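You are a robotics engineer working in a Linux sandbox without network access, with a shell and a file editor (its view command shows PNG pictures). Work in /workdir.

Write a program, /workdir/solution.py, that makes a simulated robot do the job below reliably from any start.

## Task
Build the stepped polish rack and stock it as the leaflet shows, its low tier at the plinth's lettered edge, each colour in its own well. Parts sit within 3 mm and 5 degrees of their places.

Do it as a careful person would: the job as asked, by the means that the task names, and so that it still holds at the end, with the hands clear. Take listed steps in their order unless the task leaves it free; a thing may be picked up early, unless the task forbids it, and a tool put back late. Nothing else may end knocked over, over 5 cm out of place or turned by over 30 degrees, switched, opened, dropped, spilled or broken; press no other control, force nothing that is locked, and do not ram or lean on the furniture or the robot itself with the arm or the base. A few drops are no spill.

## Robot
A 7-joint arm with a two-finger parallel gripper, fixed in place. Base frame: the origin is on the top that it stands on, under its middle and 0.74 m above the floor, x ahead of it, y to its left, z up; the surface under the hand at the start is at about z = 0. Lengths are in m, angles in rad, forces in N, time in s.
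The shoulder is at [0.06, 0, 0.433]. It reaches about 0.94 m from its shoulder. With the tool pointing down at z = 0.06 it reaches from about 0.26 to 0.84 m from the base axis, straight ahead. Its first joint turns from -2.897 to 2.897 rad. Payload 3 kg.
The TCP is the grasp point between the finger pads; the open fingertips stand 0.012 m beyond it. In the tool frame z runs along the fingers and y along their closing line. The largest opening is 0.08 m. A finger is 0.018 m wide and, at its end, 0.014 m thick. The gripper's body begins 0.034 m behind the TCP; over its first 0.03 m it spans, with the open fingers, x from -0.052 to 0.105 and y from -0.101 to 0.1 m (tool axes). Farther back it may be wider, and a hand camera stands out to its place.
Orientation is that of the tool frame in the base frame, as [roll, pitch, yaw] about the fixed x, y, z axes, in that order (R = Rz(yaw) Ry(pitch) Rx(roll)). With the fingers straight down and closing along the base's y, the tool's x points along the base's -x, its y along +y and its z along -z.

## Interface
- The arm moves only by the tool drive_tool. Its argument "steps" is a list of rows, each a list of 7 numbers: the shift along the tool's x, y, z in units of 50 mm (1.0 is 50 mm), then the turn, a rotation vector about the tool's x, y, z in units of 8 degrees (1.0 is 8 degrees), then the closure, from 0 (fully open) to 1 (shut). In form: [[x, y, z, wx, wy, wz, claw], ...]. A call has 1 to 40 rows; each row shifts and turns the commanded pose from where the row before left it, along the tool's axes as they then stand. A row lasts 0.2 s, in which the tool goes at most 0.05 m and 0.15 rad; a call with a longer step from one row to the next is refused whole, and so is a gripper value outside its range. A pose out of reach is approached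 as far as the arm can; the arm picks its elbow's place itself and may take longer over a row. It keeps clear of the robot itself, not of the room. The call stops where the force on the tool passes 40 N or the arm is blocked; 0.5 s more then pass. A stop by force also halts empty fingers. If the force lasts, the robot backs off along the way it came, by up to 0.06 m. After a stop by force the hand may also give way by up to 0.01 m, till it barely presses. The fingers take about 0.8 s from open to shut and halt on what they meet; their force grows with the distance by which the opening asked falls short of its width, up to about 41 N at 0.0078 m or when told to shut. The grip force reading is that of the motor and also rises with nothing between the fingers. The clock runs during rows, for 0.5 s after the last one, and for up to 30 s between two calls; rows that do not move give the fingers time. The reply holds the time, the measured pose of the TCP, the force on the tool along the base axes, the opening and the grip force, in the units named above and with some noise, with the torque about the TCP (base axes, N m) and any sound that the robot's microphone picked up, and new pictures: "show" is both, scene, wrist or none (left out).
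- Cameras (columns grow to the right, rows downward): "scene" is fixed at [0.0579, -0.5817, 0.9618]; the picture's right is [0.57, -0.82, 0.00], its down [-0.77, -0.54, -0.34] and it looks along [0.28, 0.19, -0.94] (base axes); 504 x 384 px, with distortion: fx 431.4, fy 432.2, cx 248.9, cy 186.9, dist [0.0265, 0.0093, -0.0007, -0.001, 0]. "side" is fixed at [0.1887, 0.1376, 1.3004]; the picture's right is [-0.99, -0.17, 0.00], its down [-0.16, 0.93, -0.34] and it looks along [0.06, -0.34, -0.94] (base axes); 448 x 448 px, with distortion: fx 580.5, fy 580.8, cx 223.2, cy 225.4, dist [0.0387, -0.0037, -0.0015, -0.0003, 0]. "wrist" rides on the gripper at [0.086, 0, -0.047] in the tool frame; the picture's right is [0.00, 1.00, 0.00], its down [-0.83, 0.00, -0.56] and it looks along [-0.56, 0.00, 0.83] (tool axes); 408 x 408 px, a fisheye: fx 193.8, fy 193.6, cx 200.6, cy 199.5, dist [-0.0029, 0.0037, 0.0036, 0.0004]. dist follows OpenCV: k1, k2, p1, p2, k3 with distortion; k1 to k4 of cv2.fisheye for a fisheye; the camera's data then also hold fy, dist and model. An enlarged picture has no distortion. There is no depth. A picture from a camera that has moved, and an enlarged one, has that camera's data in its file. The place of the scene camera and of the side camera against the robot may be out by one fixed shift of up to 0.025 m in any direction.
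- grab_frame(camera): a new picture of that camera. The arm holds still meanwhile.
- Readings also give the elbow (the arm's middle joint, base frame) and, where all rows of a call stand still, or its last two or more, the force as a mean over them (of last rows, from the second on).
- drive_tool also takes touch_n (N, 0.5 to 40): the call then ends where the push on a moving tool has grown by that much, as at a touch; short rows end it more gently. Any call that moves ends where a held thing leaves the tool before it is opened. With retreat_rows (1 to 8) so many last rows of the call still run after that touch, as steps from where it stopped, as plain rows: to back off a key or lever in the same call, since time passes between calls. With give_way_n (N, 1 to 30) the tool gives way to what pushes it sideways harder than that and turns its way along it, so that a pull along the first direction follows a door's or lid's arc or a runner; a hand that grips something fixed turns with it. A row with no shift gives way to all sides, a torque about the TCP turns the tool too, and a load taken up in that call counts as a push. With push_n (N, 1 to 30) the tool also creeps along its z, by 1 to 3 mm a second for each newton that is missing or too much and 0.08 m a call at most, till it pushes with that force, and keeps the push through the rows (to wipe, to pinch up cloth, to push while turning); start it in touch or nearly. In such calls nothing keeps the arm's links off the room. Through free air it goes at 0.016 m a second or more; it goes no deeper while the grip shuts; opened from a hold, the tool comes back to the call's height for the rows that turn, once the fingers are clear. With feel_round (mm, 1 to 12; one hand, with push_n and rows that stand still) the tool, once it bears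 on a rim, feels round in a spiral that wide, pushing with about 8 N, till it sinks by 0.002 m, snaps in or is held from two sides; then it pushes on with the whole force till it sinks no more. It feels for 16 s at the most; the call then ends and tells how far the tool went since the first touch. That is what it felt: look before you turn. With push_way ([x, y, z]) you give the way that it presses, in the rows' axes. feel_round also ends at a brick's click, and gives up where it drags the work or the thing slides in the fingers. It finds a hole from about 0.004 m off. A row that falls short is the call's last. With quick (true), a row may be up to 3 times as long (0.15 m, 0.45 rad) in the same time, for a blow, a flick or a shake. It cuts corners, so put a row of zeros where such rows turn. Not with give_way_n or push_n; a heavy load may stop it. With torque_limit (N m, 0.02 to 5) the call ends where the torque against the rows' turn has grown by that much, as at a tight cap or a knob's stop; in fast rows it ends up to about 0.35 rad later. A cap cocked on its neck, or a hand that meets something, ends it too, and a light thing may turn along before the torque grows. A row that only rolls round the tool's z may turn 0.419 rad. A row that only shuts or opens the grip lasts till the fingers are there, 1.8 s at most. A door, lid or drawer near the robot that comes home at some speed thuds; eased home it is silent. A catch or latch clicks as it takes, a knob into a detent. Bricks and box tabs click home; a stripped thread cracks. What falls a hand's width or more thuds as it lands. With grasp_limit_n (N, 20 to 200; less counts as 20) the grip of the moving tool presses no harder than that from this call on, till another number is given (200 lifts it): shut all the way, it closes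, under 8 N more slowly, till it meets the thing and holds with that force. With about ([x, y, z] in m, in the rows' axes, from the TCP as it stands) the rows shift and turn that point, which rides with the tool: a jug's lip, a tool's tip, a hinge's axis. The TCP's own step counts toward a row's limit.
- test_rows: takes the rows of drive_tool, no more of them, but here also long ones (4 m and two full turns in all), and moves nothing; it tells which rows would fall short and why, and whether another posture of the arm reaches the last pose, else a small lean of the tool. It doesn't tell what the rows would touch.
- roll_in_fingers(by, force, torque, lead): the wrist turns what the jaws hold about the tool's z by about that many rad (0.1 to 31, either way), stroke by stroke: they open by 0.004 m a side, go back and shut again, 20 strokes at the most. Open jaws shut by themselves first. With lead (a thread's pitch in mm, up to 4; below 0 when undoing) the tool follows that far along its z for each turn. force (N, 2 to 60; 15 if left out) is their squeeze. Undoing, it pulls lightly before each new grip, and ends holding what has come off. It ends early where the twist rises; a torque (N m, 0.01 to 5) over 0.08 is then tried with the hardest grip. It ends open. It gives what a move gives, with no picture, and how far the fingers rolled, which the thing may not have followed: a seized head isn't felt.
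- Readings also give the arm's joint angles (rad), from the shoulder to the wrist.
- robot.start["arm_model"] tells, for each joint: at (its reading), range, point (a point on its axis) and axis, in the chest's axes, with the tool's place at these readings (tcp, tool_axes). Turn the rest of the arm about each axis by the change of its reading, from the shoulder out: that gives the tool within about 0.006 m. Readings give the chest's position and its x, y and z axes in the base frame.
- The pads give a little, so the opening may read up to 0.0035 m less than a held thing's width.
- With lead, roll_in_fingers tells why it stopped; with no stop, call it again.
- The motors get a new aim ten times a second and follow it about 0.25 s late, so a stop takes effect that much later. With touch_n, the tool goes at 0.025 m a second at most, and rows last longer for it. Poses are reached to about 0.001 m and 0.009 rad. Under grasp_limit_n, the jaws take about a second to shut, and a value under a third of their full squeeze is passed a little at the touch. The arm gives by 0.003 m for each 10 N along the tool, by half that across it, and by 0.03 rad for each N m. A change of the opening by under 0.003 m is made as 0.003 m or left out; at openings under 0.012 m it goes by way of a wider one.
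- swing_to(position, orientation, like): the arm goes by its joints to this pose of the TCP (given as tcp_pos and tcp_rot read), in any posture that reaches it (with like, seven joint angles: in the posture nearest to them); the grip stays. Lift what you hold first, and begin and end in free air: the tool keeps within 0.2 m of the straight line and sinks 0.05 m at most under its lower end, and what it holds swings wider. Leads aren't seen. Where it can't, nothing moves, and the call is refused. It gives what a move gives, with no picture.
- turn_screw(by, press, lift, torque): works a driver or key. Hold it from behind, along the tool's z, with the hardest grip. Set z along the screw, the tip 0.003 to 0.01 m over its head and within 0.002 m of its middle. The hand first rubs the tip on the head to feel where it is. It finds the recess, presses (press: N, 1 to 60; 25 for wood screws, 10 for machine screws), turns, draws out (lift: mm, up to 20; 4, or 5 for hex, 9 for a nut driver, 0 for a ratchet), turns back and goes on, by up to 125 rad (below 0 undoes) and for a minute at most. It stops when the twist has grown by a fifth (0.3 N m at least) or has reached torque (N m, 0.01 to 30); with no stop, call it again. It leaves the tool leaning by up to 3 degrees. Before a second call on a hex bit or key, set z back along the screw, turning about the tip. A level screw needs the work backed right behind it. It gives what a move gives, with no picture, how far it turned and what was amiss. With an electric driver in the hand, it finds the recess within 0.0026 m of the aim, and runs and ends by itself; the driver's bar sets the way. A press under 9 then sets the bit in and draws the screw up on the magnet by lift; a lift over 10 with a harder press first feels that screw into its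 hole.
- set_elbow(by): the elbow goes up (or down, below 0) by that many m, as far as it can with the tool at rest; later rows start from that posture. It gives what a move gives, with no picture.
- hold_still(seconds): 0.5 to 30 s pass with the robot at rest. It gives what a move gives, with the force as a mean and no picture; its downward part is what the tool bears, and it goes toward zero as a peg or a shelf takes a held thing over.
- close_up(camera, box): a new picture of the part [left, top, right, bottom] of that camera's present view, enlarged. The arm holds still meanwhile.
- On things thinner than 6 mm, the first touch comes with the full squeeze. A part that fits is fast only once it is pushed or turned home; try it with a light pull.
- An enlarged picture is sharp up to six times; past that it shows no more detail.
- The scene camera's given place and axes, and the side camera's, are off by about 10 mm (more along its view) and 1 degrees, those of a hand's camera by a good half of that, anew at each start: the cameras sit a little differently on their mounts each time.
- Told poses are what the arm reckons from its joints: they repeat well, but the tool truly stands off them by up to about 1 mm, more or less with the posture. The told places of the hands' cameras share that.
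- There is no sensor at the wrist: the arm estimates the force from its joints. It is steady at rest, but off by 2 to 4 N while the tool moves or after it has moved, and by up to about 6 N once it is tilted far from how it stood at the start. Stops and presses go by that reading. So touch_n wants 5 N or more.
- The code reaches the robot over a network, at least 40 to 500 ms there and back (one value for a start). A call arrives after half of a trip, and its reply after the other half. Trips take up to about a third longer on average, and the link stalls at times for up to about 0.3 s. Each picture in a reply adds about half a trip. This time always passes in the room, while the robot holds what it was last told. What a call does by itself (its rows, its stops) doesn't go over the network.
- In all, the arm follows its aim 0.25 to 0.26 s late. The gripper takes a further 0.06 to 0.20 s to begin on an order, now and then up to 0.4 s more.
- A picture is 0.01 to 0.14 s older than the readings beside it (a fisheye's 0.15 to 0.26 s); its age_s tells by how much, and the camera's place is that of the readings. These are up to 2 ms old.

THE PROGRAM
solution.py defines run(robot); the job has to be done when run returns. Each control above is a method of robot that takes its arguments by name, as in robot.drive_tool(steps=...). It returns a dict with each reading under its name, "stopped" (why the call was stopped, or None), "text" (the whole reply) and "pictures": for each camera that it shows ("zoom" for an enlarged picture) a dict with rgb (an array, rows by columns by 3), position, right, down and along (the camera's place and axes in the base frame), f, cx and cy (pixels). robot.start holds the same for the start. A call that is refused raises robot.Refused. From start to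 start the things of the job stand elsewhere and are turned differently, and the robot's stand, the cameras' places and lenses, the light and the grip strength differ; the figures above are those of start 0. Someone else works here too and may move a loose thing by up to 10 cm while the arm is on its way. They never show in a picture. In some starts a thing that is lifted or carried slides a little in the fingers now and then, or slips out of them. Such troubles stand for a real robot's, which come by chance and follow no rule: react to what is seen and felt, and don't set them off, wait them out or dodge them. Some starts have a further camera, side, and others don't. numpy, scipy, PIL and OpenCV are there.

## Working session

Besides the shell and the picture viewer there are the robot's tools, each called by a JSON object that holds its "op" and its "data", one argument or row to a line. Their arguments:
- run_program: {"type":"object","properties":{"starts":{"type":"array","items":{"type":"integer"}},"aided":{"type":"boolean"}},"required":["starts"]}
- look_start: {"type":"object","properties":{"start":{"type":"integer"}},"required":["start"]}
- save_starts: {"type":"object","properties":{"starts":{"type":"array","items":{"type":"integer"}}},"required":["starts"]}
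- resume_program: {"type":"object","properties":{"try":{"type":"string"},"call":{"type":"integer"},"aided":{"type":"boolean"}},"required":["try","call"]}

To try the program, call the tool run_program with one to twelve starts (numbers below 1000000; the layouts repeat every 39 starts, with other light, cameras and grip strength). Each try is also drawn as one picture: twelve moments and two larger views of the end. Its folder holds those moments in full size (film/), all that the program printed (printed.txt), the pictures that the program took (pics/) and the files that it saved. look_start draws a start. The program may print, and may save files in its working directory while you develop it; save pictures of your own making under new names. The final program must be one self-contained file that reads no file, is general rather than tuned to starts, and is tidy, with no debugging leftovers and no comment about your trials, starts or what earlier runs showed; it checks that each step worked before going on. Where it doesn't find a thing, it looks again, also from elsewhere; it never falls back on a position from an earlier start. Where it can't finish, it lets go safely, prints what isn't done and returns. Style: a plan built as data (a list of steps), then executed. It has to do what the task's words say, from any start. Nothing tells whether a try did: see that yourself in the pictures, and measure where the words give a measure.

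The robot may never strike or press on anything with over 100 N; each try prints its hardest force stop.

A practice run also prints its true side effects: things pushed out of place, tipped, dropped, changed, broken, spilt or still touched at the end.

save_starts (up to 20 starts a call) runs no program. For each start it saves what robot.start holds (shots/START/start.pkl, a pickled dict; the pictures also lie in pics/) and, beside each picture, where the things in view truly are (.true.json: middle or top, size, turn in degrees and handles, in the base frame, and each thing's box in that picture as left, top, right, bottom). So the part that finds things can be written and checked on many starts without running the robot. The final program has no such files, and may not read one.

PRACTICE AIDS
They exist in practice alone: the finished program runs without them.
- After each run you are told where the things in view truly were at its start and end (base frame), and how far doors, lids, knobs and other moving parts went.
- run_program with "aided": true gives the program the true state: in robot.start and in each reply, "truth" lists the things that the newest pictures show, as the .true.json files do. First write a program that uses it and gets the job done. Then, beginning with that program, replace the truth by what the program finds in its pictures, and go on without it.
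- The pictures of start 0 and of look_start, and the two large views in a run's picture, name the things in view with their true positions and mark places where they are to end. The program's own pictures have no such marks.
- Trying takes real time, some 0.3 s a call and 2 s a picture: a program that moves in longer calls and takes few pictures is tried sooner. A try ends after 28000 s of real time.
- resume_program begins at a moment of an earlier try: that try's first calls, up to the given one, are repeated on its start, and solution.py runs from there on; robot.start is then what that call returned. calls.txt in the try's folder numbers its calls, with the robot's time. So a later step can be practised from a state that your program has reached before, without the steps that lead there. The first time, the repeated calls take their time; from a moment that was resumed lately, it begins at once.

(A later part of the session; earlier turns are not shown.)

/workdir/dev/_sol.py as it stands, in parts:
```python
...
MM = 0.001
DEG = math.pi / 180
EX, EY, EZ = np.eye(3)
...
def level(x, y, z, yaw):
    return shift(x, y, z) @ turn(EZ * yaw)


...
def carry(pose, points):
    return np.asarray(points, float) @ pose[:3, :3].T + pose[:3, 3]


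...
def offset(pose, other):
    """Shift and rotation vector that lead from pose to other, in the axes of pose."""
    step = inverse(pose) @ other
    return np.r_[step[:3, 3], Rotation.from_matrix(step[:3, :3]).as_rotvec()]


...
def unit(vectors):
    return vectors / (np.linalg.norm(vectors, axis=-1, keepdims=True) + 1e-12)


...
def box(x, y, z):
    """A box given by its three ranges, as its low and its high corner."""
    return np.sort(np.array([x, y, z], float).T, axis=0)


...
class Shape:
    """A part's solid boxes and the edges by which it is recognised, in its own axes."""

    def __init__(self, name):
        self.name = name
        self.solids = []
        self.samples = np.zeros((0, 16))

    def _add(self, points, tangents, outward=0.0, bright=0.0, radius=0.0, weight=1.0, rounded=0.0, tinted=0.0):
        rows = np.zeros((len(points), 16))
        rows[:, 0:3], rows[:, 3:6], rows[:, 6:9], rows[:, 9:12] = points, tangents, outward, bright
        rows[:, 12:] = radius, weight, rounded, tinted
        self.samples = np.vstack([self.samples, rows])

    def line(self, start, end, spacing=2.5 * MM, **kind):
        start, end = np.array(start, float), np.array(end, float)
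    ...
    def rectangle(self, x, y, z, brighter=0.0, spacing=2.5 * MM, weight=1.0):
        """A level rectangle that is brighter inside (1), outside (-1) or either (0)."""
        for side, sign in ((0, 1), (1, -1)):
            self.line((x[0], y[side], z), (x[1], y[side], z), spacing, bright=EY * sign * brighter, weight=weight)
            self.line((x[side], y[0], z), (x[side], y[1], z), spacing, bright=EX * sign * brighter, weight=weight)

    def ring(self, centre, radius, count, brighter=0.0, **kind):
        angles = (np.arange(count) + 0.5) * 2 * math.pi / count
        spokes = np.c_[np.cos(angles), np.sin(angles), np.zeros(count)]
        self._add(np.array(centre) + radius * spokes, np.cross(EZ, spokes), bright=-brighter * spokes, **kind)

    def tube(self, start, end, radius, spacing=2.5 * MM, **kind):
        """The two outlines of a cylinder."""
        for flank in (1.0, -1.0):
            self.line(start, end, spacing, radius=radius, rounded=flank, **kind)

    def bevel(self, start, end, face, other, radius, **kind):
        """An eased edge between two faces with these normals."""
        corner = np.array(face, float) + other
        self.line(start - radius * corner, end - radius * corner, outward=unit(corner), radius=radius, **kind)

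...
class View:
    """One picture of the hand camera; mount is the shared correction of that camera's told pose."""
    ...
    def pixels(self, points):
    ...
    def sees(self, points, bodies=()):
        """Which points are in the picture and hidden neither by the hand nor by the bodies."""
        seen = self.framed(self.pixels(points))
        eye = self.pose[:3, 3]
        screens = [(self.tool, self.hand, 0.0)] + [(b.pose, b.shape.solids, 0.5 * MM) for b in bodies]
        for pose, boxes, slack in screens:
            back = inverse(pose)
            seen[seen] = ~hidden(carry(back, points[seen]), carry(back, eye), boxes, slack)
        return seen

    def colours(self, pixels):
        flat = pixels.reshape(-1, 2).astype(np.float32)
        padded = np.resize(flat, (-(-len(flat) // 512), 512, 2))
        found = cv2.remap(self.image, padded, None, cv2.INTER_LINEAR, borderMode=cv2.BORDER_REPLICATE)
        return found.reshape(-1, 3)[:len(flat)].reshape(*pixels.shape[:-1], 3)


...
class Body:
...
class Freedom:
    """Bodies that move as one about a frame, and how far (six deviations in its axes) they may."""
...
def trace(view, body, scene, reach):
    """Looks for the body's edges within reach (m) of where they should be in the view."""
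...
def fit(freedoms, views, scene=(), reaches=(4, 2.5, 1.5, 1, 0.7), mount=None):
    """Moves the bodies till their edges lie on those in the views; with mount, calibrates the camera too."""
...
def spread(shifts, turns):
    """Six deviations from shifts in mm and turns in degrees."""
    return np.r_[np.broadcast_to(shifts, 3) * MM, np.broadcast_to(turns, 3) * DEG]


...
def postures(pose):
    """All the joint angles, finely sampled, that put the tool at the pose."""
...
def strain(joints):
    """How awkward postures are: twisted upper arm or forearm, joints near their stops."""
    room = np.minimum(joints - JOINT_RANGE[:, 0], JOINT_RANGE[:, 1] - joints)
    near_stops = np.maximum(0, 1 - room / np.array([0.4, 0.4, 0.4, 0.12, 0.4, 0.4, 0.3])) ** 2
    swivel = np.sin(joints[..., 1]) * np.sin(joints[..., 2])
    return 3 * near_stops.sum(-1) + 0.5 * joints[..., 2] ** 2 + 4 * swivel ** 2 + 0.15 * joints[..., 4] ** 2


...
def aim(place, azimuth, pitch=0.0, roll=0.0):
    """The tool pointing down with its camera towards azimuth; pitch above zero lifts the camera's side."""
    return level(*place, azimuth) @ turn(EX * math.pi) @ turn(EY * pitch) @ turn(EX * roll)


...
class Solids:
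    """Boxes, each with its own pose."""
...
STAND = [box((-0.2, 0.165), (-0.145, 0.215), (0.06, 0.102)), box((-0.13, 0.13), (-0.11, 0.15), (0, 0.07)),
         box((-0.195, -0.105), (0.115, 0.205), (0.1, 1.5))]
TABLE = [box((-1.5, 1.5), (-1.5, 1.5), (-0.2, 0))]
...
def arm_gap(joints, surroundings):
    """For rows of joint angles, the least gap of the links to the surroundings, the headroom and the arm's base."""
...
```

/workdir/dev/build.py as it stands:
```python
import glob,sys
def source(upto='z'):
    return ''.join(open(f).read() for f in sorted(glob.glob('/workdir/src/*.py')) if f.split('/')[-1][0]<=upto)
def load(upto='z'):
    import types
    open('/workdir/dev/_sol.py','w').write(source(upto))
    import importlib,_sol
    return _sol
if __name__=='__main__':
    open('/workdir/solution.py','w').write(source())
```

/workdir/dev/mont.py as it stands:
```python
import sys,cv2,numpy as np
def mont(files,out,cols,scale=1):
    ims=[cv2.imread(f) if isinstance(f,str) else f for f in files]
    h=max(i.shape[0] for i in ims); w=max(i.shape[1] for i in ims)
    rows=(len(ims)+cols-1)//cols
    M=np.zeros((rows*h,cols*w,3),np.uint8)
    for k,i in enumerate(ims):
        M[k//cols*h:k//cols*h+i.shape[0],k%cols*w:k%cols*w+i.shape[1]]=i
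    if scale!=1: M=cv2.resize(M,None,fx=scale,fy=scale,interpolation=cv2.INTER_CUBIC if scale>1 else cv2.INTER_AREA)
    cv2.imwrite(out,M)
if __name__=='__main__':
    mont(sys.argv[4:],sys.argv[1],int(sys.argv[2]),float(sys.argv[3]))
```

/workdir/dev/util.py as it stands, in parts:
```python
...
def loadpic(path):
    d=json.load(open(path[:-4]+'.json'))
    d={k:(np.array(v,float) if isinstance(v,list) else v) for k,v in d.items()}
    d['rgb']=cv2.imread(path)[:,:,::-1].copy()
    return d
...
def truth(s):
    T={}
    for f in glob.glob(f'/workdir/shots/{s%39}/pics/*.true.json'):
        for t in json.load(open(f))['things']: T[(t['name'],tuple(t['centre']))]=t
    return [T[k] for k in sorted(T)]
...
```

```bash
cd /workdir && python3 - <<'E'
s=open('src/b_shapes.py').read()
s=s.replace('''    """A part's solid boxes and the edges by which it is recognised, in its own axes."""

    def __init__(self, name):
        self.name = name
        self.solids = []
        self.samples = np.zeros((0, 16))
''','''    """A thing in its own axes: boxes that enclose it, boxes that block the view, and the edges it is known by."""

    def __init__(self, name, solids, screens=None):
        self.name = name
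        self.solids = solids
        self.screens = solids if screens is None else screens
        self.samples = np.zeros((0, 16))
        corners = np.vstack(solids)
        self.middle = (corners.min(0) + corners.max(0)) / 2
''')
s+='''

# The kit's measures. Each part has its origin in the middle of its foot, x along the rack and y towards its back.
PLINTH_X, PLINTH_Y, PLINTH_TOP = 106 * MM, 86 * MM, 19 * MM
SIDE_X, SLOT_X, SLOT_Y, SLOT_DEPTH = 85 * MM, 5.5 * MM, 75.5 * MM, 12 * MM
SIDE_HALF, STEP_RUN, STEP_TOPS = 5 * MM, 50 * MM, (34 * MM, 69 * MM, 104 * MM)
PIN_RADIUS, PIN_HEIGHT = 3 * MM, 12 * MM
TIER_X, TIER_Y, TIER_TOP = 100 * MM, 23.5 * MM, 15 * MM
LEG_X, LEG_Y, LEG_DEPTH = 70 * MM, -16 * MM, 10 * MM
WELL_X, WELL_Y, WELL_RADIUS, WELL_DEPTH = 47 * MM, 4 * MM, 14.6 * MM, 10 * MM
BAR_HEIGHT, BAR_RADIUS = 34.5 * MM, 2.4 * MM
BOTTLE_RADIUS, CAP_RADIUS, CAP_FOOT, CAP_TOP = 14 * MM, 7.5 * MM, 42 * MM, 68 * MM
TRAY_FLOOR = 8 * MM
LEAFLET_HALF, LEAFLET_RUN, LEAFLET_RISE = 0.21, 0.145, 0.27


def slab(x, y, z):
    return box((-x, x), (-y, y), z)


def plinth_shape():
    shape = Shape("plinth", [slab(PLINTH_X, PLINTH_Y, (0, PLINTH_TOP))])
    shape.rectangle((-PLINTH_X, PLINTH_X), (-PLINTH_Y, PLINTH_Y), PLINTH_TOP, weight=0.5)
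    for x in (-SIDE_X, SIDE_X):
        shape.rectangle((x - SLOT_X, x + SLOT_X), (-SLOT_Y, SLOT_Y), PLINTH_TOP, brighter=-1)
    return shape


def pin_foot(step):
    return np.array([0, (step - 1) * STEP_RUN, STEP_TOPS[step]])


def side_shape():
    back, eased = 1.5 * STEP_RUN, 0.7 * MM
    boards = [box((-SIDE_HALF, SIDE_HALF), ((k - 1.5) * STEP_RUN, back), (0, top)) for k, top in enumerate(STEP_TOPS)]
    pins = [slab(PIN_RADIUS, PIN_RADIUS, (0, PIN_HEIGHT)) + pin_foot(k) for k in range(3)]
    shape = Shape("side", boards + pins, boards)
    corners = [(-back, 0.012, -EY)]
    for k, top in enumerate(STEP_TOPS):
        corners += [((k - 1.5) * STEP_RUN, top, EZ), ((k - 0.5) * STEP_RUN, top, -EY if k < 2 else EY)]
        shape.tube(pin_foot(k) + EZ * MM, pin_foot(k) + EZ * 10 * MM, PIN_RADIUS, spacing=1.5 * MM, tinted=1)
        nose = np.array([0, (k - 1.5) * STEP_RUN, top])
        shape.bevel(nose - 4 * MM * EX, nose + 4 * MM * EX, EZ, -EY, eased, spacing=1.5 * MM)
    corners.append((back, 0.004, EY))
    for (y0, z0, face), (y1, z1, _) in zip(corners, corners[1:]):
        for sign in (1, -1):
            start, end = np.array([[sign * SIDE_HALF, y0, z0], [sign * SIDE_HALF, y1, z1]])
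            trim = 2 * MM * unit(end - start)
            shape.bevel(start + trim, end - trim, sign * EX, face, eased)
    crest = np.array([0, back, STEP_TOPS[2]])
    shape.bevel(crest - 4 * MM * EX, crest + 4 * MM * EX, EZ, EY, eased, spacing=1.5 * MM)
    return shape


def tier_shape():
    shape = Shape("tier", [slab(TIER_X, TIER_Y, (0, TIER_TOP))])
    shape.rectangle((-TIER_X, TIER_X), (-TIER_Y, TIER_Y), TIER_TOP, brighter=1)
    for sign in (1, -1):
        shape.ring((sign * SIDE_X, 0, TIER_TOP), 3.5 * MM, 16, brighter=-1)
        shape.ring((sign * LEG_X, LEG_Y, TIER_TOP), 2.9 * MM, 16, brighter=-1)
    for x in (-WELL_X, 0, WELL_X):
        shape.ring((x, WELL_Y, TIER_TOP), WELL_RADIUS, 32, brighter=-1)
    return shape


def rail_shape():
    bar = slab(LEG_X + BAR_RADIUS, BAR_RADIUS, (BAR_HEIGHT - BAR_RADIUS, BAR_HEIGHT + BAR_RADIUS))
    legs = [slab(BAR_RADIUS, BAR_RADIUS, (0, BAR_HEIGHT)) + x * EX for x in (-LEG_X, LEG_X)]
    shape = Shape("rail", [bar] + legs, [])
    shape.tube((7 * MM - LEG_X, 0, BAR_HEIGHT), (LEG_X - 7 * MM, 0, BAR_HEIGHT), BAR_RADIUS, tinted=1)
    for x in (-LEG_X, LEG_X):
        shape.tube((x, 0, 12 * MM), (x, 0, 28 * MM), BAR_RADIUS, spacing=1.5 * MM, tinted=1)
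    return shape


def bottle_shape():
    def boxes(share):
        return [slab(share * BOTTLE_RADIUS, share * BOTTLE_RADIUS, (0, CAP_FOOT)),
                slab(share * CAP_RADIUS, share * CAP_RADIUS, (CAP_FOOT, CAP_TOP))]

    shape = Shape("bottle", boxes(0.95), boxes(0.72))
    shape.tube((0, 0, 4 * MM), (0, 0, 34 * MM), BOTTLE_RADIUS, spacing=1.5 * MM)
    shape.tube((0, 0, CAP_FOOT + 2 * MM), (0, 0, CAP_TOP - 2 * MM), CAP_RADIUS, spacing=1.5 * MM)
    shape.ring((0, 0, CAP_TOP), 5.8 * MM, 24)
    return shape


PLINTH, SIDE, TIER, RAIL, BOTTLE = plinth_shape(), side_shape(), tier_shape(), rail_shape(), bottle_shape()
'''
open('src/b_shapes.py','w').write(s)
c=open('src/c_vision.py').read()
c=c.replace('b.shape.solids, 0.5 * MM','b.shape.screens, 0.5 * MM')
open('src/c_vision.py','w').write(c)
E
cat > solution.py <<'E'
import sys; sys.path.insert(0,'/workdir/dev')
import build; build.load('e')
from _sol import *
import json
M=Body(None,np.eye(4))
def run(robot):
    W=Solids([(np.eye(4),STAND+TABLE)])
    T={}
    def note(r):
        for t in r.get('truth',[]) if isinstance(r.get('truth'),list) else r.get('truth',{}).get('things',[]):
            T[(t['name'],tuple(t['centre']))]=t
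        return r
    note(robot.start)
    def swing(P):
        Q=postures(P); c=strain(Q); Q=Q[np.argsort(c)[:200]]; c=strain(Q)+100*np.maximum(0,.015-arm_gap(Q,W)); q=Q[c.argmin()]
        r=robot.swing_to(position=P[:3,3].tolist(),orientation=Rotation.from_matrix(P[:3,:3]).as_euler('xyz').tolist(),like=q.tolist())
        if r['stopped']: print(r['stopped'])
        robot.hold_still(seconds=0.5)
    def station(xy,z):
        az=math.atan2(xy[1],xy[0]-.06); rad=max(np.hypot(xy[0]-.06,xy[1]),.33)
        return aim((.06+rad*math.cos(az),rad*math.sin(az),z),az+math.pi,0.35)
    def look(boxes=()):
        note(robot.grab_frame(camera='wrist'))
        for b in boxes: robot.close_up(camera='wrist',box=b)
    tiles=[[34,20,204,190],[204,20,374,190],[34,150,204,320],[204,150,374,320]]
    swing(station((.39,0),.34)); look()
    def mean(*names): return np.mean([t['centre'][:2] for t in T.values() if t['name'] in names],0)
    swing(station(mean('rack tier','stepped side'),.32)); look([[102,60,306,264]])
    swing(station(mean('rack plinth'),.32)); look(tiles)
    swing(station(mean('guard rail','gel polish'),.30)); look(tiles)
E
grep -n "truth" -r runs/005_start0/printed.txt | head -3
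```

```text
(no output)
```

{"op": "run_program", "data": {
  "starts": [9,10,12,16,2,30],
  "aided": true
}}

```text
start 9: the program ran to its end; ended at 15 s after 21 calls; force stops 0; side effects: none; picture: runs/008_start9/film.png
truly, at the start (base frame, m): rack plinth middle [0.339, -0.2, 0.01], turned -164.0 degrees; stepped side middle [0.402, 0.059, 0.066], turned -180.0 degrees; stepped side middle [0.452, 0.06, 0.066], turned -180.0 degrees; rack tier middle [0.2, 0.058, 0.016], turned -90.0 degrees; guard rail middle [0.382, -0.464, 0.026], turned -90.0 degrees; gel polish middle [0.062, -0.427, 0.034], turned 80.0 degrees; gel polish middle [0.32, -0.514, 0.042], turned -2.0 degrees; gel polish middle [0.242, -0.408, 0.042], turned 152.0 degrees; rack tier middle [0.272, 0.041, 0.016], turned 91.0 degrees; guard rail middle [0.417, -0.464, 0.026], turned -90.0 degrees; gel polish middle [0.268, -0.531, 0.042], turned -90.0 degrees; gel polish middle [0.11, -0.429, 0.014], turned -67.0 degrees; gel polish middle [0.325, -0.464, 0.042], turned -90.0 degrees; rack tier middle [0.348, 0.059, 0.016], turned -90.0 degrees; guard rail middle [0.452, -0.464, 0.026], turned -90.0 degrees; gel polish middle [0.255, -0.466, 0.042], turned 53.0 degrees
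truly, at the end (base frame, m): rack plinth middle [0.339, -0.2, 0.01], turned -164.0 degrees; stepped side middle [0.402, 0.059, 0.066], turned -180.0 degrees; stepped side middle [0.452, 0.06, 0.066], turned -180.0 degrees; rack tier middle [0.2, 0.058, 0.016], turned -90.0 degrees; guard rail middle [0.382, -0.464, 0.026], turned -90.0 degrees; gel polish middle [0.062, -0.427, 0.034], turned 80.0 degrees; gel polish middle [0.32, -0.514, 0.042], turned -2.0 degrees; gel polish middle [0.242, -0.408, 0.042], turned 152.0 degrees; rack tier middle [0.272, 0.041, 0.016], turned 91.0 degrees; guard rail middle [0.417, -0.464, 0.026], turned -90.0 degrees; gel polish middle [0.268, -0.531, 0.042], turned -90.0 degrees; gel polish middle [0.11, -0.429, 0.014], turned -67.0 degrees; gel polish middle [0.325, -0.464, 0.042], turned -90.0 degrees; rack tier middle [0.348, 0.059, 0.016], turned -90.0 degrees; guard rail middle [0.452, -0.464, 0.026], turned -90.0 degrees; gel polish middle [0.255, -0.466, 0.042], turned 53.0 degrees

start 10: the program ran to its end; ended at 19 s after 21 calls; force stops 0; side effects: none; picture: runs/008_start10/film.png
truly, at the start (base frame, m): rack plinth middle [0.248, 0.222, 0.01], turned -48.0 degrees; stepped side middle [0.11, 0.458, 0.066], turned -137.0 degrees; stepped side middle [0.147, 0.492, 0.066], turned -137.0 degrees; rack tier middle [-0.038, 0.321, 0.016], turned -47.0 degrees; guard rail middle [0.456, 0.066, 0.026], turned -41.0 degrees; gel polish middle [0.342, -0.064, 0.042], turned -41.0 degrees; gel polish middle [0.468, -0.021, 0.042], turned -41.0 degrees; gel polish middle [0.354, -0.01, 0.042], turned 150.0 degrees; rack tier middle [0.016, 0.371, 0.016], turned -47.0 degrees; guard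 rail middle [0.479, 0.092, 0.026], turned -41.0 degrees; gel polish middle [0.429, -0.064, 0.042], turned -41.0 degrees; gel polish middle [0.281, -0.129, 0.034], turned 125.0 degrees; gel polish middle [0.418, 0.023, 0.042], turned -41.0 degrees; rack tier middle [0.07, 0.421, 0.016], turned -47.0 degrees; guard rail middle [0.502, 0.118, 0.026], turned -41.0 degrees; gel polish middle [0.391, -0.035, 0.042], turned -129.0 degrees
truly, at the end (base frame, m): rack plinth middle [0.248, 0.222, 0.01], turned -48.0 degrees; stepped side middle [0.11, 0.458, 0.066], turned -137.0 degrees; stepped side middle [0.147, 0.492, 0.066], turned -137.0 degrees; rack tier middle [-0.038, 0.321, 0.016], turned -47.0 degrees; guard rail middle [0.456, 0.066, 0.026], turned -41.0 degrees; gel polish middle [0.342, -0.064, 0.042], turned -41.0 degrees; gel polish middle [0.468, -0.021, 0.042], turned -41.0 degrees; gel polish middle [0.354, -0.01, 0.042], turned 150.0 degrees; rack tier middle [0.016, 0.371, 0.016], turned -47.0 degrees; guard rail middle [0.479, 0.092, 0.026], turned -41.0 degrees; gel polish middle [0.429, -0.064, 0.042], turned -41.0 degrees; gel polish middle [0.281, -0.129, 0.034], turned 125.0 degrees; gel polish middle [0.418, 0.023, 0.042], turned -41.0 degrees; rack tier middle [0.07, 0.421, 0.016], turned -47.0 degrees; guard rail middle [0.502, 0.118, 0.026], turned -41.0 degrees; gel polish middle [0.391, -0.035, 0.042], turned -129.0 degrees

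start 12: the program ran to its end; ended at 26 s after 21 calls; force stops 0; side effects: none; picture: runs/008_start12/film.png
truly, at the start (base frame, m): rack plinth middle [0.333, -0.359, 0.01], turned -90.0 degrees; stepped side middle [0.405, -0.09, 0.066], turned -180.0 degrees; stepped side middle [0.455, -0.09, 0.066], turned -180.0 degrees; rack tier middle [0.203, -0.09, 0.016], turned -90.0 degrees; guard rail middle [0.38, -0.63, 0.026], turned -90.0 degrees; gel polish middle [0.115, -0.589, 0.034], turned 164.0 degrees; gel polish middle [0.323, -0.696, 0.042], turned -90.0 degrees; gel polish middle [0.265, -0.564, 0.042], turned -90.0 degrees; rack tier middle [0.277, -0.09, 0.016], turned -90.0 degrees; guard rail middle [0.415, -0.63, 0.026], turned -90.0 degrees; gel polish middle [0.265, -0.696, 0.042], turned -90.0 degrees; gel polish middle [0.207, -0.564, 0.042], turned -90.0 degrees; gel polish middle [0.323, -0.63, 0.042], turned -90.0 degrees; rack tier middle [0.351, -0.09, 0.016], turned -90.0 degrees; guard rail middle [0.45, -0.63, 0.026], turned -90.0 degrees; gel polish middle [0.276, -0.619, 0.042], turned 16.0 degrees
truly, at the end (base frame, m): rack plinth middle [0.333, -0.359, 0.01], turned -90.0 degrees; stepped side middle [0.405, -0.09, 0.066], turned -180.0 degrees; stepped side middle [0.455, -0.09, 0.066], turned -180.0 degrees; rack tier middle [0.203, -0.09, 0.016], turned -90.0 degrees; guard rail middle [0.38, -0.63, 0.026], turned -90.0 degrees; gel polish middle [0.115, -0.589, 0.034], turned 164.0 degrees; gel polish middle [0.323, -0.696, 0.042], turned -90.0 degrees; gel polish middle [0.265, -0.564, 0.042], turned -90.0 degrees; rack tier middle [0.277, -0.09, 0.016], turned -90.0 degrees; guard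 rail middle [0.415, -0.63, 0.026], turned -90.0 degrees; gel polish middle [0.265, -0.696, 0.042], turned -90.0 degrees; gel polish middle [0.207, -0.564, 0.042], turned -90.0 degrees; gel polish middle [0.323, -0.63, 0.042], turned -90.0 degrees; rack tier middle [0.351, -0.09, 0.016], turned -90.0 degrees; guard rail middle [0.45, -0.63, 0.026], turned -90.0 degrees; gel polish middle [0.276, -0.619, 0.042], turned 16.0 degrees

start 16: the program ran to its end; ended at 23 s after 21 calls; force stops 0; side effects: none; picture: runs/008_start16/film.png
truly, at the start (base frame, m): rack plinth middle [0.316, -0.379, 0.01], turned -86.0 degrees; stepped side middle [0.403, -0.098, 0.066], turned 176.0 degrees; stepped side middle [0.453, -0.102, 0.066], turned 176.0 degrees; rack tier middle [0.202, -0.085, 0.016], turned -94.0 degrees; guard rail middle [0.38, -0.63, 0.026], turned -90.0 degrees; gel polish middle [0.092, -0.561, 0.034], turned 75.0 degrees; gel polish middle [0.346, -0.718, 0.042], turned 136.0 degrees; gel polish middle [0.272, -0.551, 0.042], turned 110.0 degrees; rack tier middle [0.275, -0.09, 0.016], turned -94.0 degrees; guard rail middle [0.415, -0.63, 0.026], turned -90.0 degrees; gel polish middle [0.265, -0.696, 0.042], turned -90.0 degrees; gel polish middle [0.207, -0.564, 0.042], turned -90.0 degrees; gel polish middle [0.31, -0.666, 0.042], turned 154.0 degrees; rack tier middle [0.349, -0.095, 0.016], turned -94.0 degrees; guard rail middle [0.45, -0.63, 0.026], turned -90.0 degrees; gel polish middle [0.265, -0.63, 0.042], turned -90.0 degrees
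truly, at the end (base frame, m): rack plinth middle [0.316, -0.379, 0.01], turned -86.0 degrees; stepped side middle [0.403, -0.098, 0.066], turned 176.0 degrees; stepped side middle [0.453, -0.102, 0.066], turned 176.0 degrees; rack tier middle [0.202, -0.085, 0.016], turned -94.0 degrees; guard rail middle [0.38, -0.63, 0.026], turned -90.0 degrees; gel polish middle [0.092, -0.561, 0.034], turned 75.0 degrees; gel polish middle [0.346, -0.718, 0.042], turned 136.0 degrees; gel polish middle [0.272, -0.551, 0.042], turned 110.0 degrees; rack tier middle [0.275, -0.09, 0.016], turned -94.0 degrees; guard rail middle [0.415, -0.63, 0.026], turned -90.0 degrees; gel polish middle [0.265, -0.696, 0.042], turned -90.0 degrees; gel polish middle [0.207, -0.564, 0.042], turned -90.0 degrees; gel polish middle [0.31, -0.666, 0.042], turned 154.0 degrees; rack tier middle [0.349, -0.095, 0.016], turned -94.0 degrees; guard rail middle [0.45, -0.63, 0.026], turned -90.0 degrees; gel polish middle [0.265, -0.63, 0.042], turned -90.0 degrees

start 2: the program ran to its end; ended at 18 s after 21 calls; force stops 0; side effects: none; picture: runs/008_start2/film.png
truly, at the start (base frame, m): rack plinth middle [0.326, -0.374, 0.01], turned -9.0 degrees; stepped side middle [0.392, -0.091, 0.066], turned -179.0 degrees; stepped side middle [0.442, -0.09, 0.066], turned -179.0 degrees; rack tier middle [0.19, -0.095, 0.016], turned -89.0 degrees; guard rail middle [0.38, -0.63, 0.026], turned -90.0 degrees; gel polish middle [0.09, -0.562, 0.034], turned -6.0 degrees; gel polish middle [0.323, -0.696, 0.042], turned -90.0 degrees; gel polish middle [0.232, -0.566, 0.042], turned -180.0 degrees; rack tier middle [0.264, -0.093, 0.016], turned -89.0 degrees; guard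 rail middle [0.415, -0.63, 0.026], turned -90.0 degrees; gel polish middle [0.265, -0.696, 0.042], turned -90.0 degrees; gel polish middle [0.152, -0.616, 0.034], turned 136.0 degrees; gel polish middle [0.323, -0.63, 0.042], turned -90.0 degrees; rack tier middle [0.338, -0.092, 0.016], turned -89.0 degrees; guard rail middle [0.45, -0.63, 0.026], turned -90.0 degrees; gel polish middle [0.265, -0.63, 0.042], turned -90.0 degrees
truly, at the end (base frame, m): rack plinth middle [0.326, -0.374, 0.01], turned -9.0 degrees; stepped side middle [0.392, -0.091, 0.066], turned -179.0 degrees; stepped side middle [0.442, -0.09, 0.066], turned -179.0 degrees; rack tier middle [0.19, -0.095, 0.016], turned -89.0 degrees; guard rail middle [0.38, -0.63, 0.026], turned -90.0 degrees; gel polish middle [0.09, -0.562, 0.034], turned -6.0 degrees; gel polish middle [0.323, -0.696, 0.042], turned -90.0 degrees; gel polish middle [0.232, -0.566, 0.042], turned -180.0 degrees; rack tier middle [0.264, -0.093, 0.016], turned -89.0 degrees; guard rail middle [0.415, -0.63, 0.026], turned -90.0 degrees; gel polish middle [0.265, -0.696, 0.042], turned -90.0 degrees; gel polish middle [0.152, -0.616, 0.034], turned 136.0 degrees; gel polish middle [0.323, -0.63, 0.042], turned -90.0 degrees; rack tier middle [0.338, -0.092, 0.016], turned -89.0 degrees; guard rail middle [0.45, -0.63, 0.026], turned -90.0 degrees; gel polish middle [0.265, -0.63, 0.042], turned -90.0 degrees

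start 30: the program ran to its end; ended at 21 s after 21 calls; force stops 0; side effects: none; picture: runs/008_start30/film.png
truly, at the start (base frame, m): rack plinth middle [0.27, 0.218, 0.01], turned 139.0 degrees; stepped side middle [0.094, 0.456, 0.066], turned -134.0 degrees; stepped side middle [0.129, 0.492, 0.066], turned -134.0 degrees; rack tier middle [-0.045, 0.31, 0.016], turned -44.0 degrees; guard rail middle [0.467, 0.071, 0.026], turned -45.0 degrees; gel polish middle [0.344, -0.052, 0.042], turned -45.0 degrees; gel polish middle [0.473, -0.016, 0.042], turned -45.0 degrees; gel polish middle [0.327, -0.002, 0.042], turned -40.0 degrees; rack tier middle [0.006, 0.363, 0.016], turned -44.0 degrees; guard rail middle [0.492, 0.096, 0.026], turned -45.0 degrees; gel polish middle [0.432, -0.057, 0.042], turned -45.0 degrees; gel polish middle [0.25, -0.096, 0.014], turned -68.0 degrees; gel polish middle [0.443, 0.032, 0.042], turned 163.0 degrees; rack tier middle [0.057, 0.417, 0.016], turned -44.0 degrees; guard rail middle [0.516, 0.12, 0.026], turned -45.0 degrees; gel polish middle [0.385, -0.011, 0.042], turned -45.0 degrees
truly, at the end (base frame, m): rack plinth middle [0.27, 0.218, 0.01], turned 139.0 degrees; stepped side middle [0.094, 0.456, 0.066], turned -134.0 degrees; stepped side middle [0.129, 0.492, 0.066], turned -134.0 degrees; rack tier middle [-0.045, 0.31, 0.016], turned -44.0 degrees; guard rail middle [0.467, 0.071, 0.026], turned -45.0 degrees; gel polish middle [0.344, -0.052, 0.042], turned -45.0 degrees; gel polish middle [0.473, -0.016, 0.042], turned -45.0 degrees; gel polish middle [0.327, -0.002, 0.042], turned -40.0 degrees; rack tier middle [0.006, 0.363, 0.016], turned -44.0 degrees; guard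 rail middle [0.492, 0.096, 0.026], turned -45.0 degrees; gel polish middle [0.432, -0.057, 0.042], turned -45.0 degrees; gel polish middle [0.25, -0.096, 0.014], turned -68.0 degrees; gel polish middle [0.443, 0.032, 0.042], turned 163.0 degrees; rack tier middle [0.057, 0.417, 0.016], turned -44.0 degrees; guard rail middle [0.516, 0.12, 0.026], turned -45.0 degrees; gel polish middle [0.385, -0.011, 0.042], turned -45.0 degrees
```

```bash
cd /workdir && ls runs/008_start9/pics | grep png | tr '\n' ' '; python3 dev/mont.py view/a.png 4 0.9 $(for s in 9 10 12 16; do ls runs/008_start$s/pics/*wrist.png | tail -4; done)
```

```text
000_scene.png 000_side.png 000_wrist.png 003_wrist.png 007_wrist.png 008_zoom.png 011_wrist.png 012_zoom.png 013_zoom.png 015_zoom.png 016_zoom.png 019_wrist.png 020_zoom.png 021_zoom.png 022_zoom.png 023_zoom.png 
```

View /workdir/view/a.png

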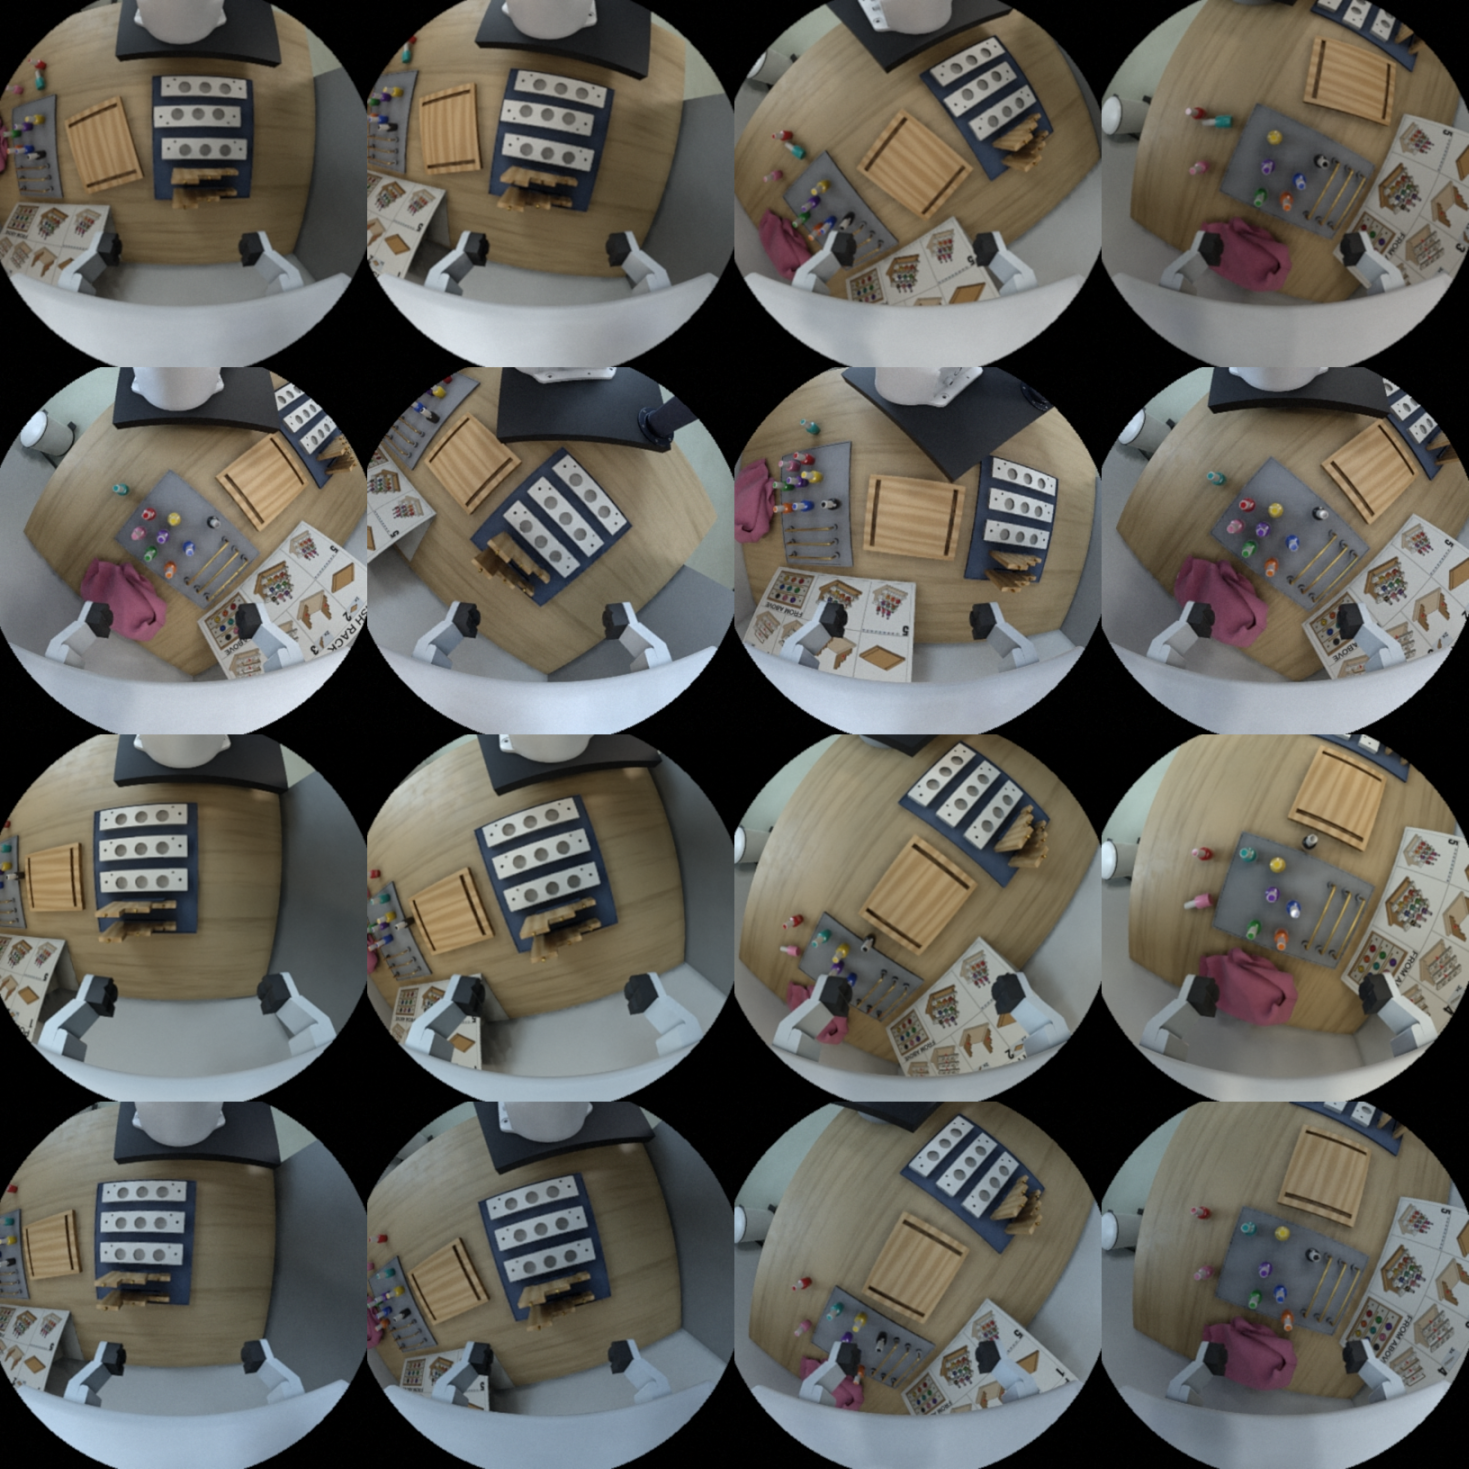

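```bash
cd /workdir && cat > dev/lab.py <<'E'
import sys; sys.path.insert(0,'/workdir/dev')
import build,os; build.load(os.environ.get('UPTO','z'))
from _sol import *; import _sol
from util import loadpic,glob,save,truth; from mont import mont
np.set_printoptions(precision=2,suppress=True,linewidth=200)
def views_of(run,mount,opening=.08):
    fs=[f for f in sorted(glob.glob(f'/workdir/runs/{run}/pics/*.png')) if '000_' not in f]
    return [View(loadpic(f),opening,mount) for f in fs]
def true_bodies(s):
    out=[]
    for t in truth(s):
        sh={'rack plinth':PLINTH,'stepped side':SIDE,'rack tier':TIER,'guard rail':RAIL,'gel polish':BOTTLE}[t['name']]
        if t['tilt']>20: continue
        out.append(Body(sh,level(*t['centre'][:2],t['foot_top_z'][0],t['yaw']*DEG)))
    return out
def draw(v,bodies,scene,k=2):
    im=cv2.resize(v.rgb,None,fx=k,fy=k,interpolation=cv2.INTER_CUBIC)
    for b in bodies:
        e=trace(v,b,scene,1*MM)
        if e is None: continue
        for a,m,c,s in zip(e['at'],e['miss'],e['clear'],e['scale']):
            ok=c>0.15 and abs(m)<max(.0003,.5/s)
            cv2.circle(im,tuple(int(x) for x in ((a+.5)*k-.5)*16),14,(0,255,0) if ok else (255,0,255),-1,cv2.LINE_AA,4)
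    return im[:,:,::-1]
E
cat > dev/t5.py <<'E'
from lab import *
import time
ims=[]
for s in (9,10,12,16,2,30):
    M=Body(None,np.eye(4)); V=views_of(f'008_start{s}',M); B=true_bodies(s)
    big=[b for b in B if b.shape in (PLINTH,TIER)]
    t=time.time()
    F=[Freedom([b],b.pose,spread((.5,.5,.2),(.05,.05,.5))) for b in big]
    fit(F,V,B,(12,12,8,6,4,3,2,1.5,1),M)
    F=[Freedom([b],b.pose,spread((2,2,.2),(.05,.05,1))) for b in B]
    fit(F,V,B,(2,1.5,1),M)
    print(s,offset(np.eye(4),M.pose)*1000,round(time.time()-t,1),' '.join('%s %.2f'%(b.shape.name[0],b.support) for b in B))
    for v in V:
        if v.bend is None: continue
        ti=[b for b in B if b.shape is TIER]
        P=np.vstack([carry(b.pose,[[x,-.017,.015] for x in (-.05,0,.05)]) for b in ti]); ok=v.sees(P,B)
        print('   white',np.median(v.colours(v.pixels(P[ok])),0) if ok.any() else None,'median',np.median(v.image[30:250,80:330].reshape(-1,3),0),end='')
    print()
    for i in (-4,-3,-2,-1)[:4 if s in (9,12,30) else 0]: ims.append(draw(V[i],B,B,1))
mont(ims,'/workdir/view/a.png',4,1.0)
E
python3 dev/t5.py
```

```text
9 [ 1.4  -3.03 -9.33 -0.2  -2.78 -1.14] 3.2 b 0.60 b 0.70 b 0.76 b 0.74 b 0.81 b 0.80 r 0.56 r 0.57 r 0.65 p 0.98 t 0.95 t 0.97 t 0.85 s 0.79 s 0.78
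   white [143.48 142.59 134.95] median [95. 82. 63.]   white [157.07 155.41 146.02] median [94. 82. 63.]   white [159.16 159.72 152.88] median [119. 104.  81.]   white [160.94 159.94 154.14] median [106.  93.  79.]
10 [ 6.18 -0.71 -3.26 14.85 -6.79  5.8 ] 3.2 b 0.66 b 0.78 b 0.73 b 0.79 b 0.80 b 0.80 b 0.78 r 0.69 r 0.69 r 0.67 p 0.99 t 0.88 t 0.99 t 0.98 s 0.82 s 0.84
   white [193.19 201.06 203.25] median [118. 114. 102.]   white [170.73 177.39 177.17] median [110. 100.  80.]   white [185.5  189.57 190.93] median [115. 105.  90.]   white [176.59 180.53 181.62] median [106. 102.  93.]
12 [ -3.91  -1.97  12.59 -10.96  -0.44   2.13] 3.1 b 0.58 b 0.68 b 0.74 b 0.71 b 0.56 b 0.66 b 0.79 r 0.63 r 0.65 r 0.66 p 0.99 t 0.98 t 0.98 t 0.85 s 0.86 s 0.84
   white [182.52 188.52 183.19] median [92. 83. 67.]   white [172.98 178.61 174.84] median [104.  95.  75.]   white [176.44 180.64 176.62] median [134. 122.  94.]   white None median [125. 116.  99.]
16 [-1.72 -8.45 -9.79 -4.12  3.54  8.46] 3.3 b 0.59 b 0.76 b 0.85 b 0.70 b 0.74 b 0.82 b 0.77 r 0.62 r 0.62 r 0.66 p 0.99 t 0.98 t 0.98 t 0.87 s 0.86 s 0.83
   white [162.74 175.49 181.15] median [83. 79. 69.]   white [140.34 153.05 159.76] median [84. 81. 69.]   white [150.5  162.98 169.78] median [116. 111.  93.]   white None median [103.  99.  90.]
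2 [ 2.27  3.03 -3.33  5.44 -5.98  0.84] 3.0 b 0.66 b 0.76 b 0.79 b 0.77 b 0.77 b 0.75 b 0.78 r 0.62 r 0.68 r 0.67 p 1.00 t 1.00 t 1.00 t 0.98 s 0.86 s 0.83
   white [175.26 175.66 170.94] median [82. 71. 57.]   white [166.24 168.56 164.19] median [91. 80. 61.]   white [168.32 170.12 164.06] median [123. 110.  84.]   white None median [115. 104.  87.]
30 [ 8.53 -1.22  2.34  5.48  6.76 -5.09] 3.0 b 0.70 b 0.76 b 0.77 b 0.76 b 0.79 b 0.79 r 0.70 r 0.69 r 0.69 p 1.00 t 0.88 t 1.00 t 0.98 s 0.83 s 0.85
   white [183.39 184.9  178.56] median [104.  97.  84.]   white [176.36 176.47 169.47] median [111.  99.  75.]   white [193.21 195.34 189.16] median [112. 102.  80.]   white [212.28 213.48 206.14] median [117. 109.  96.]
```

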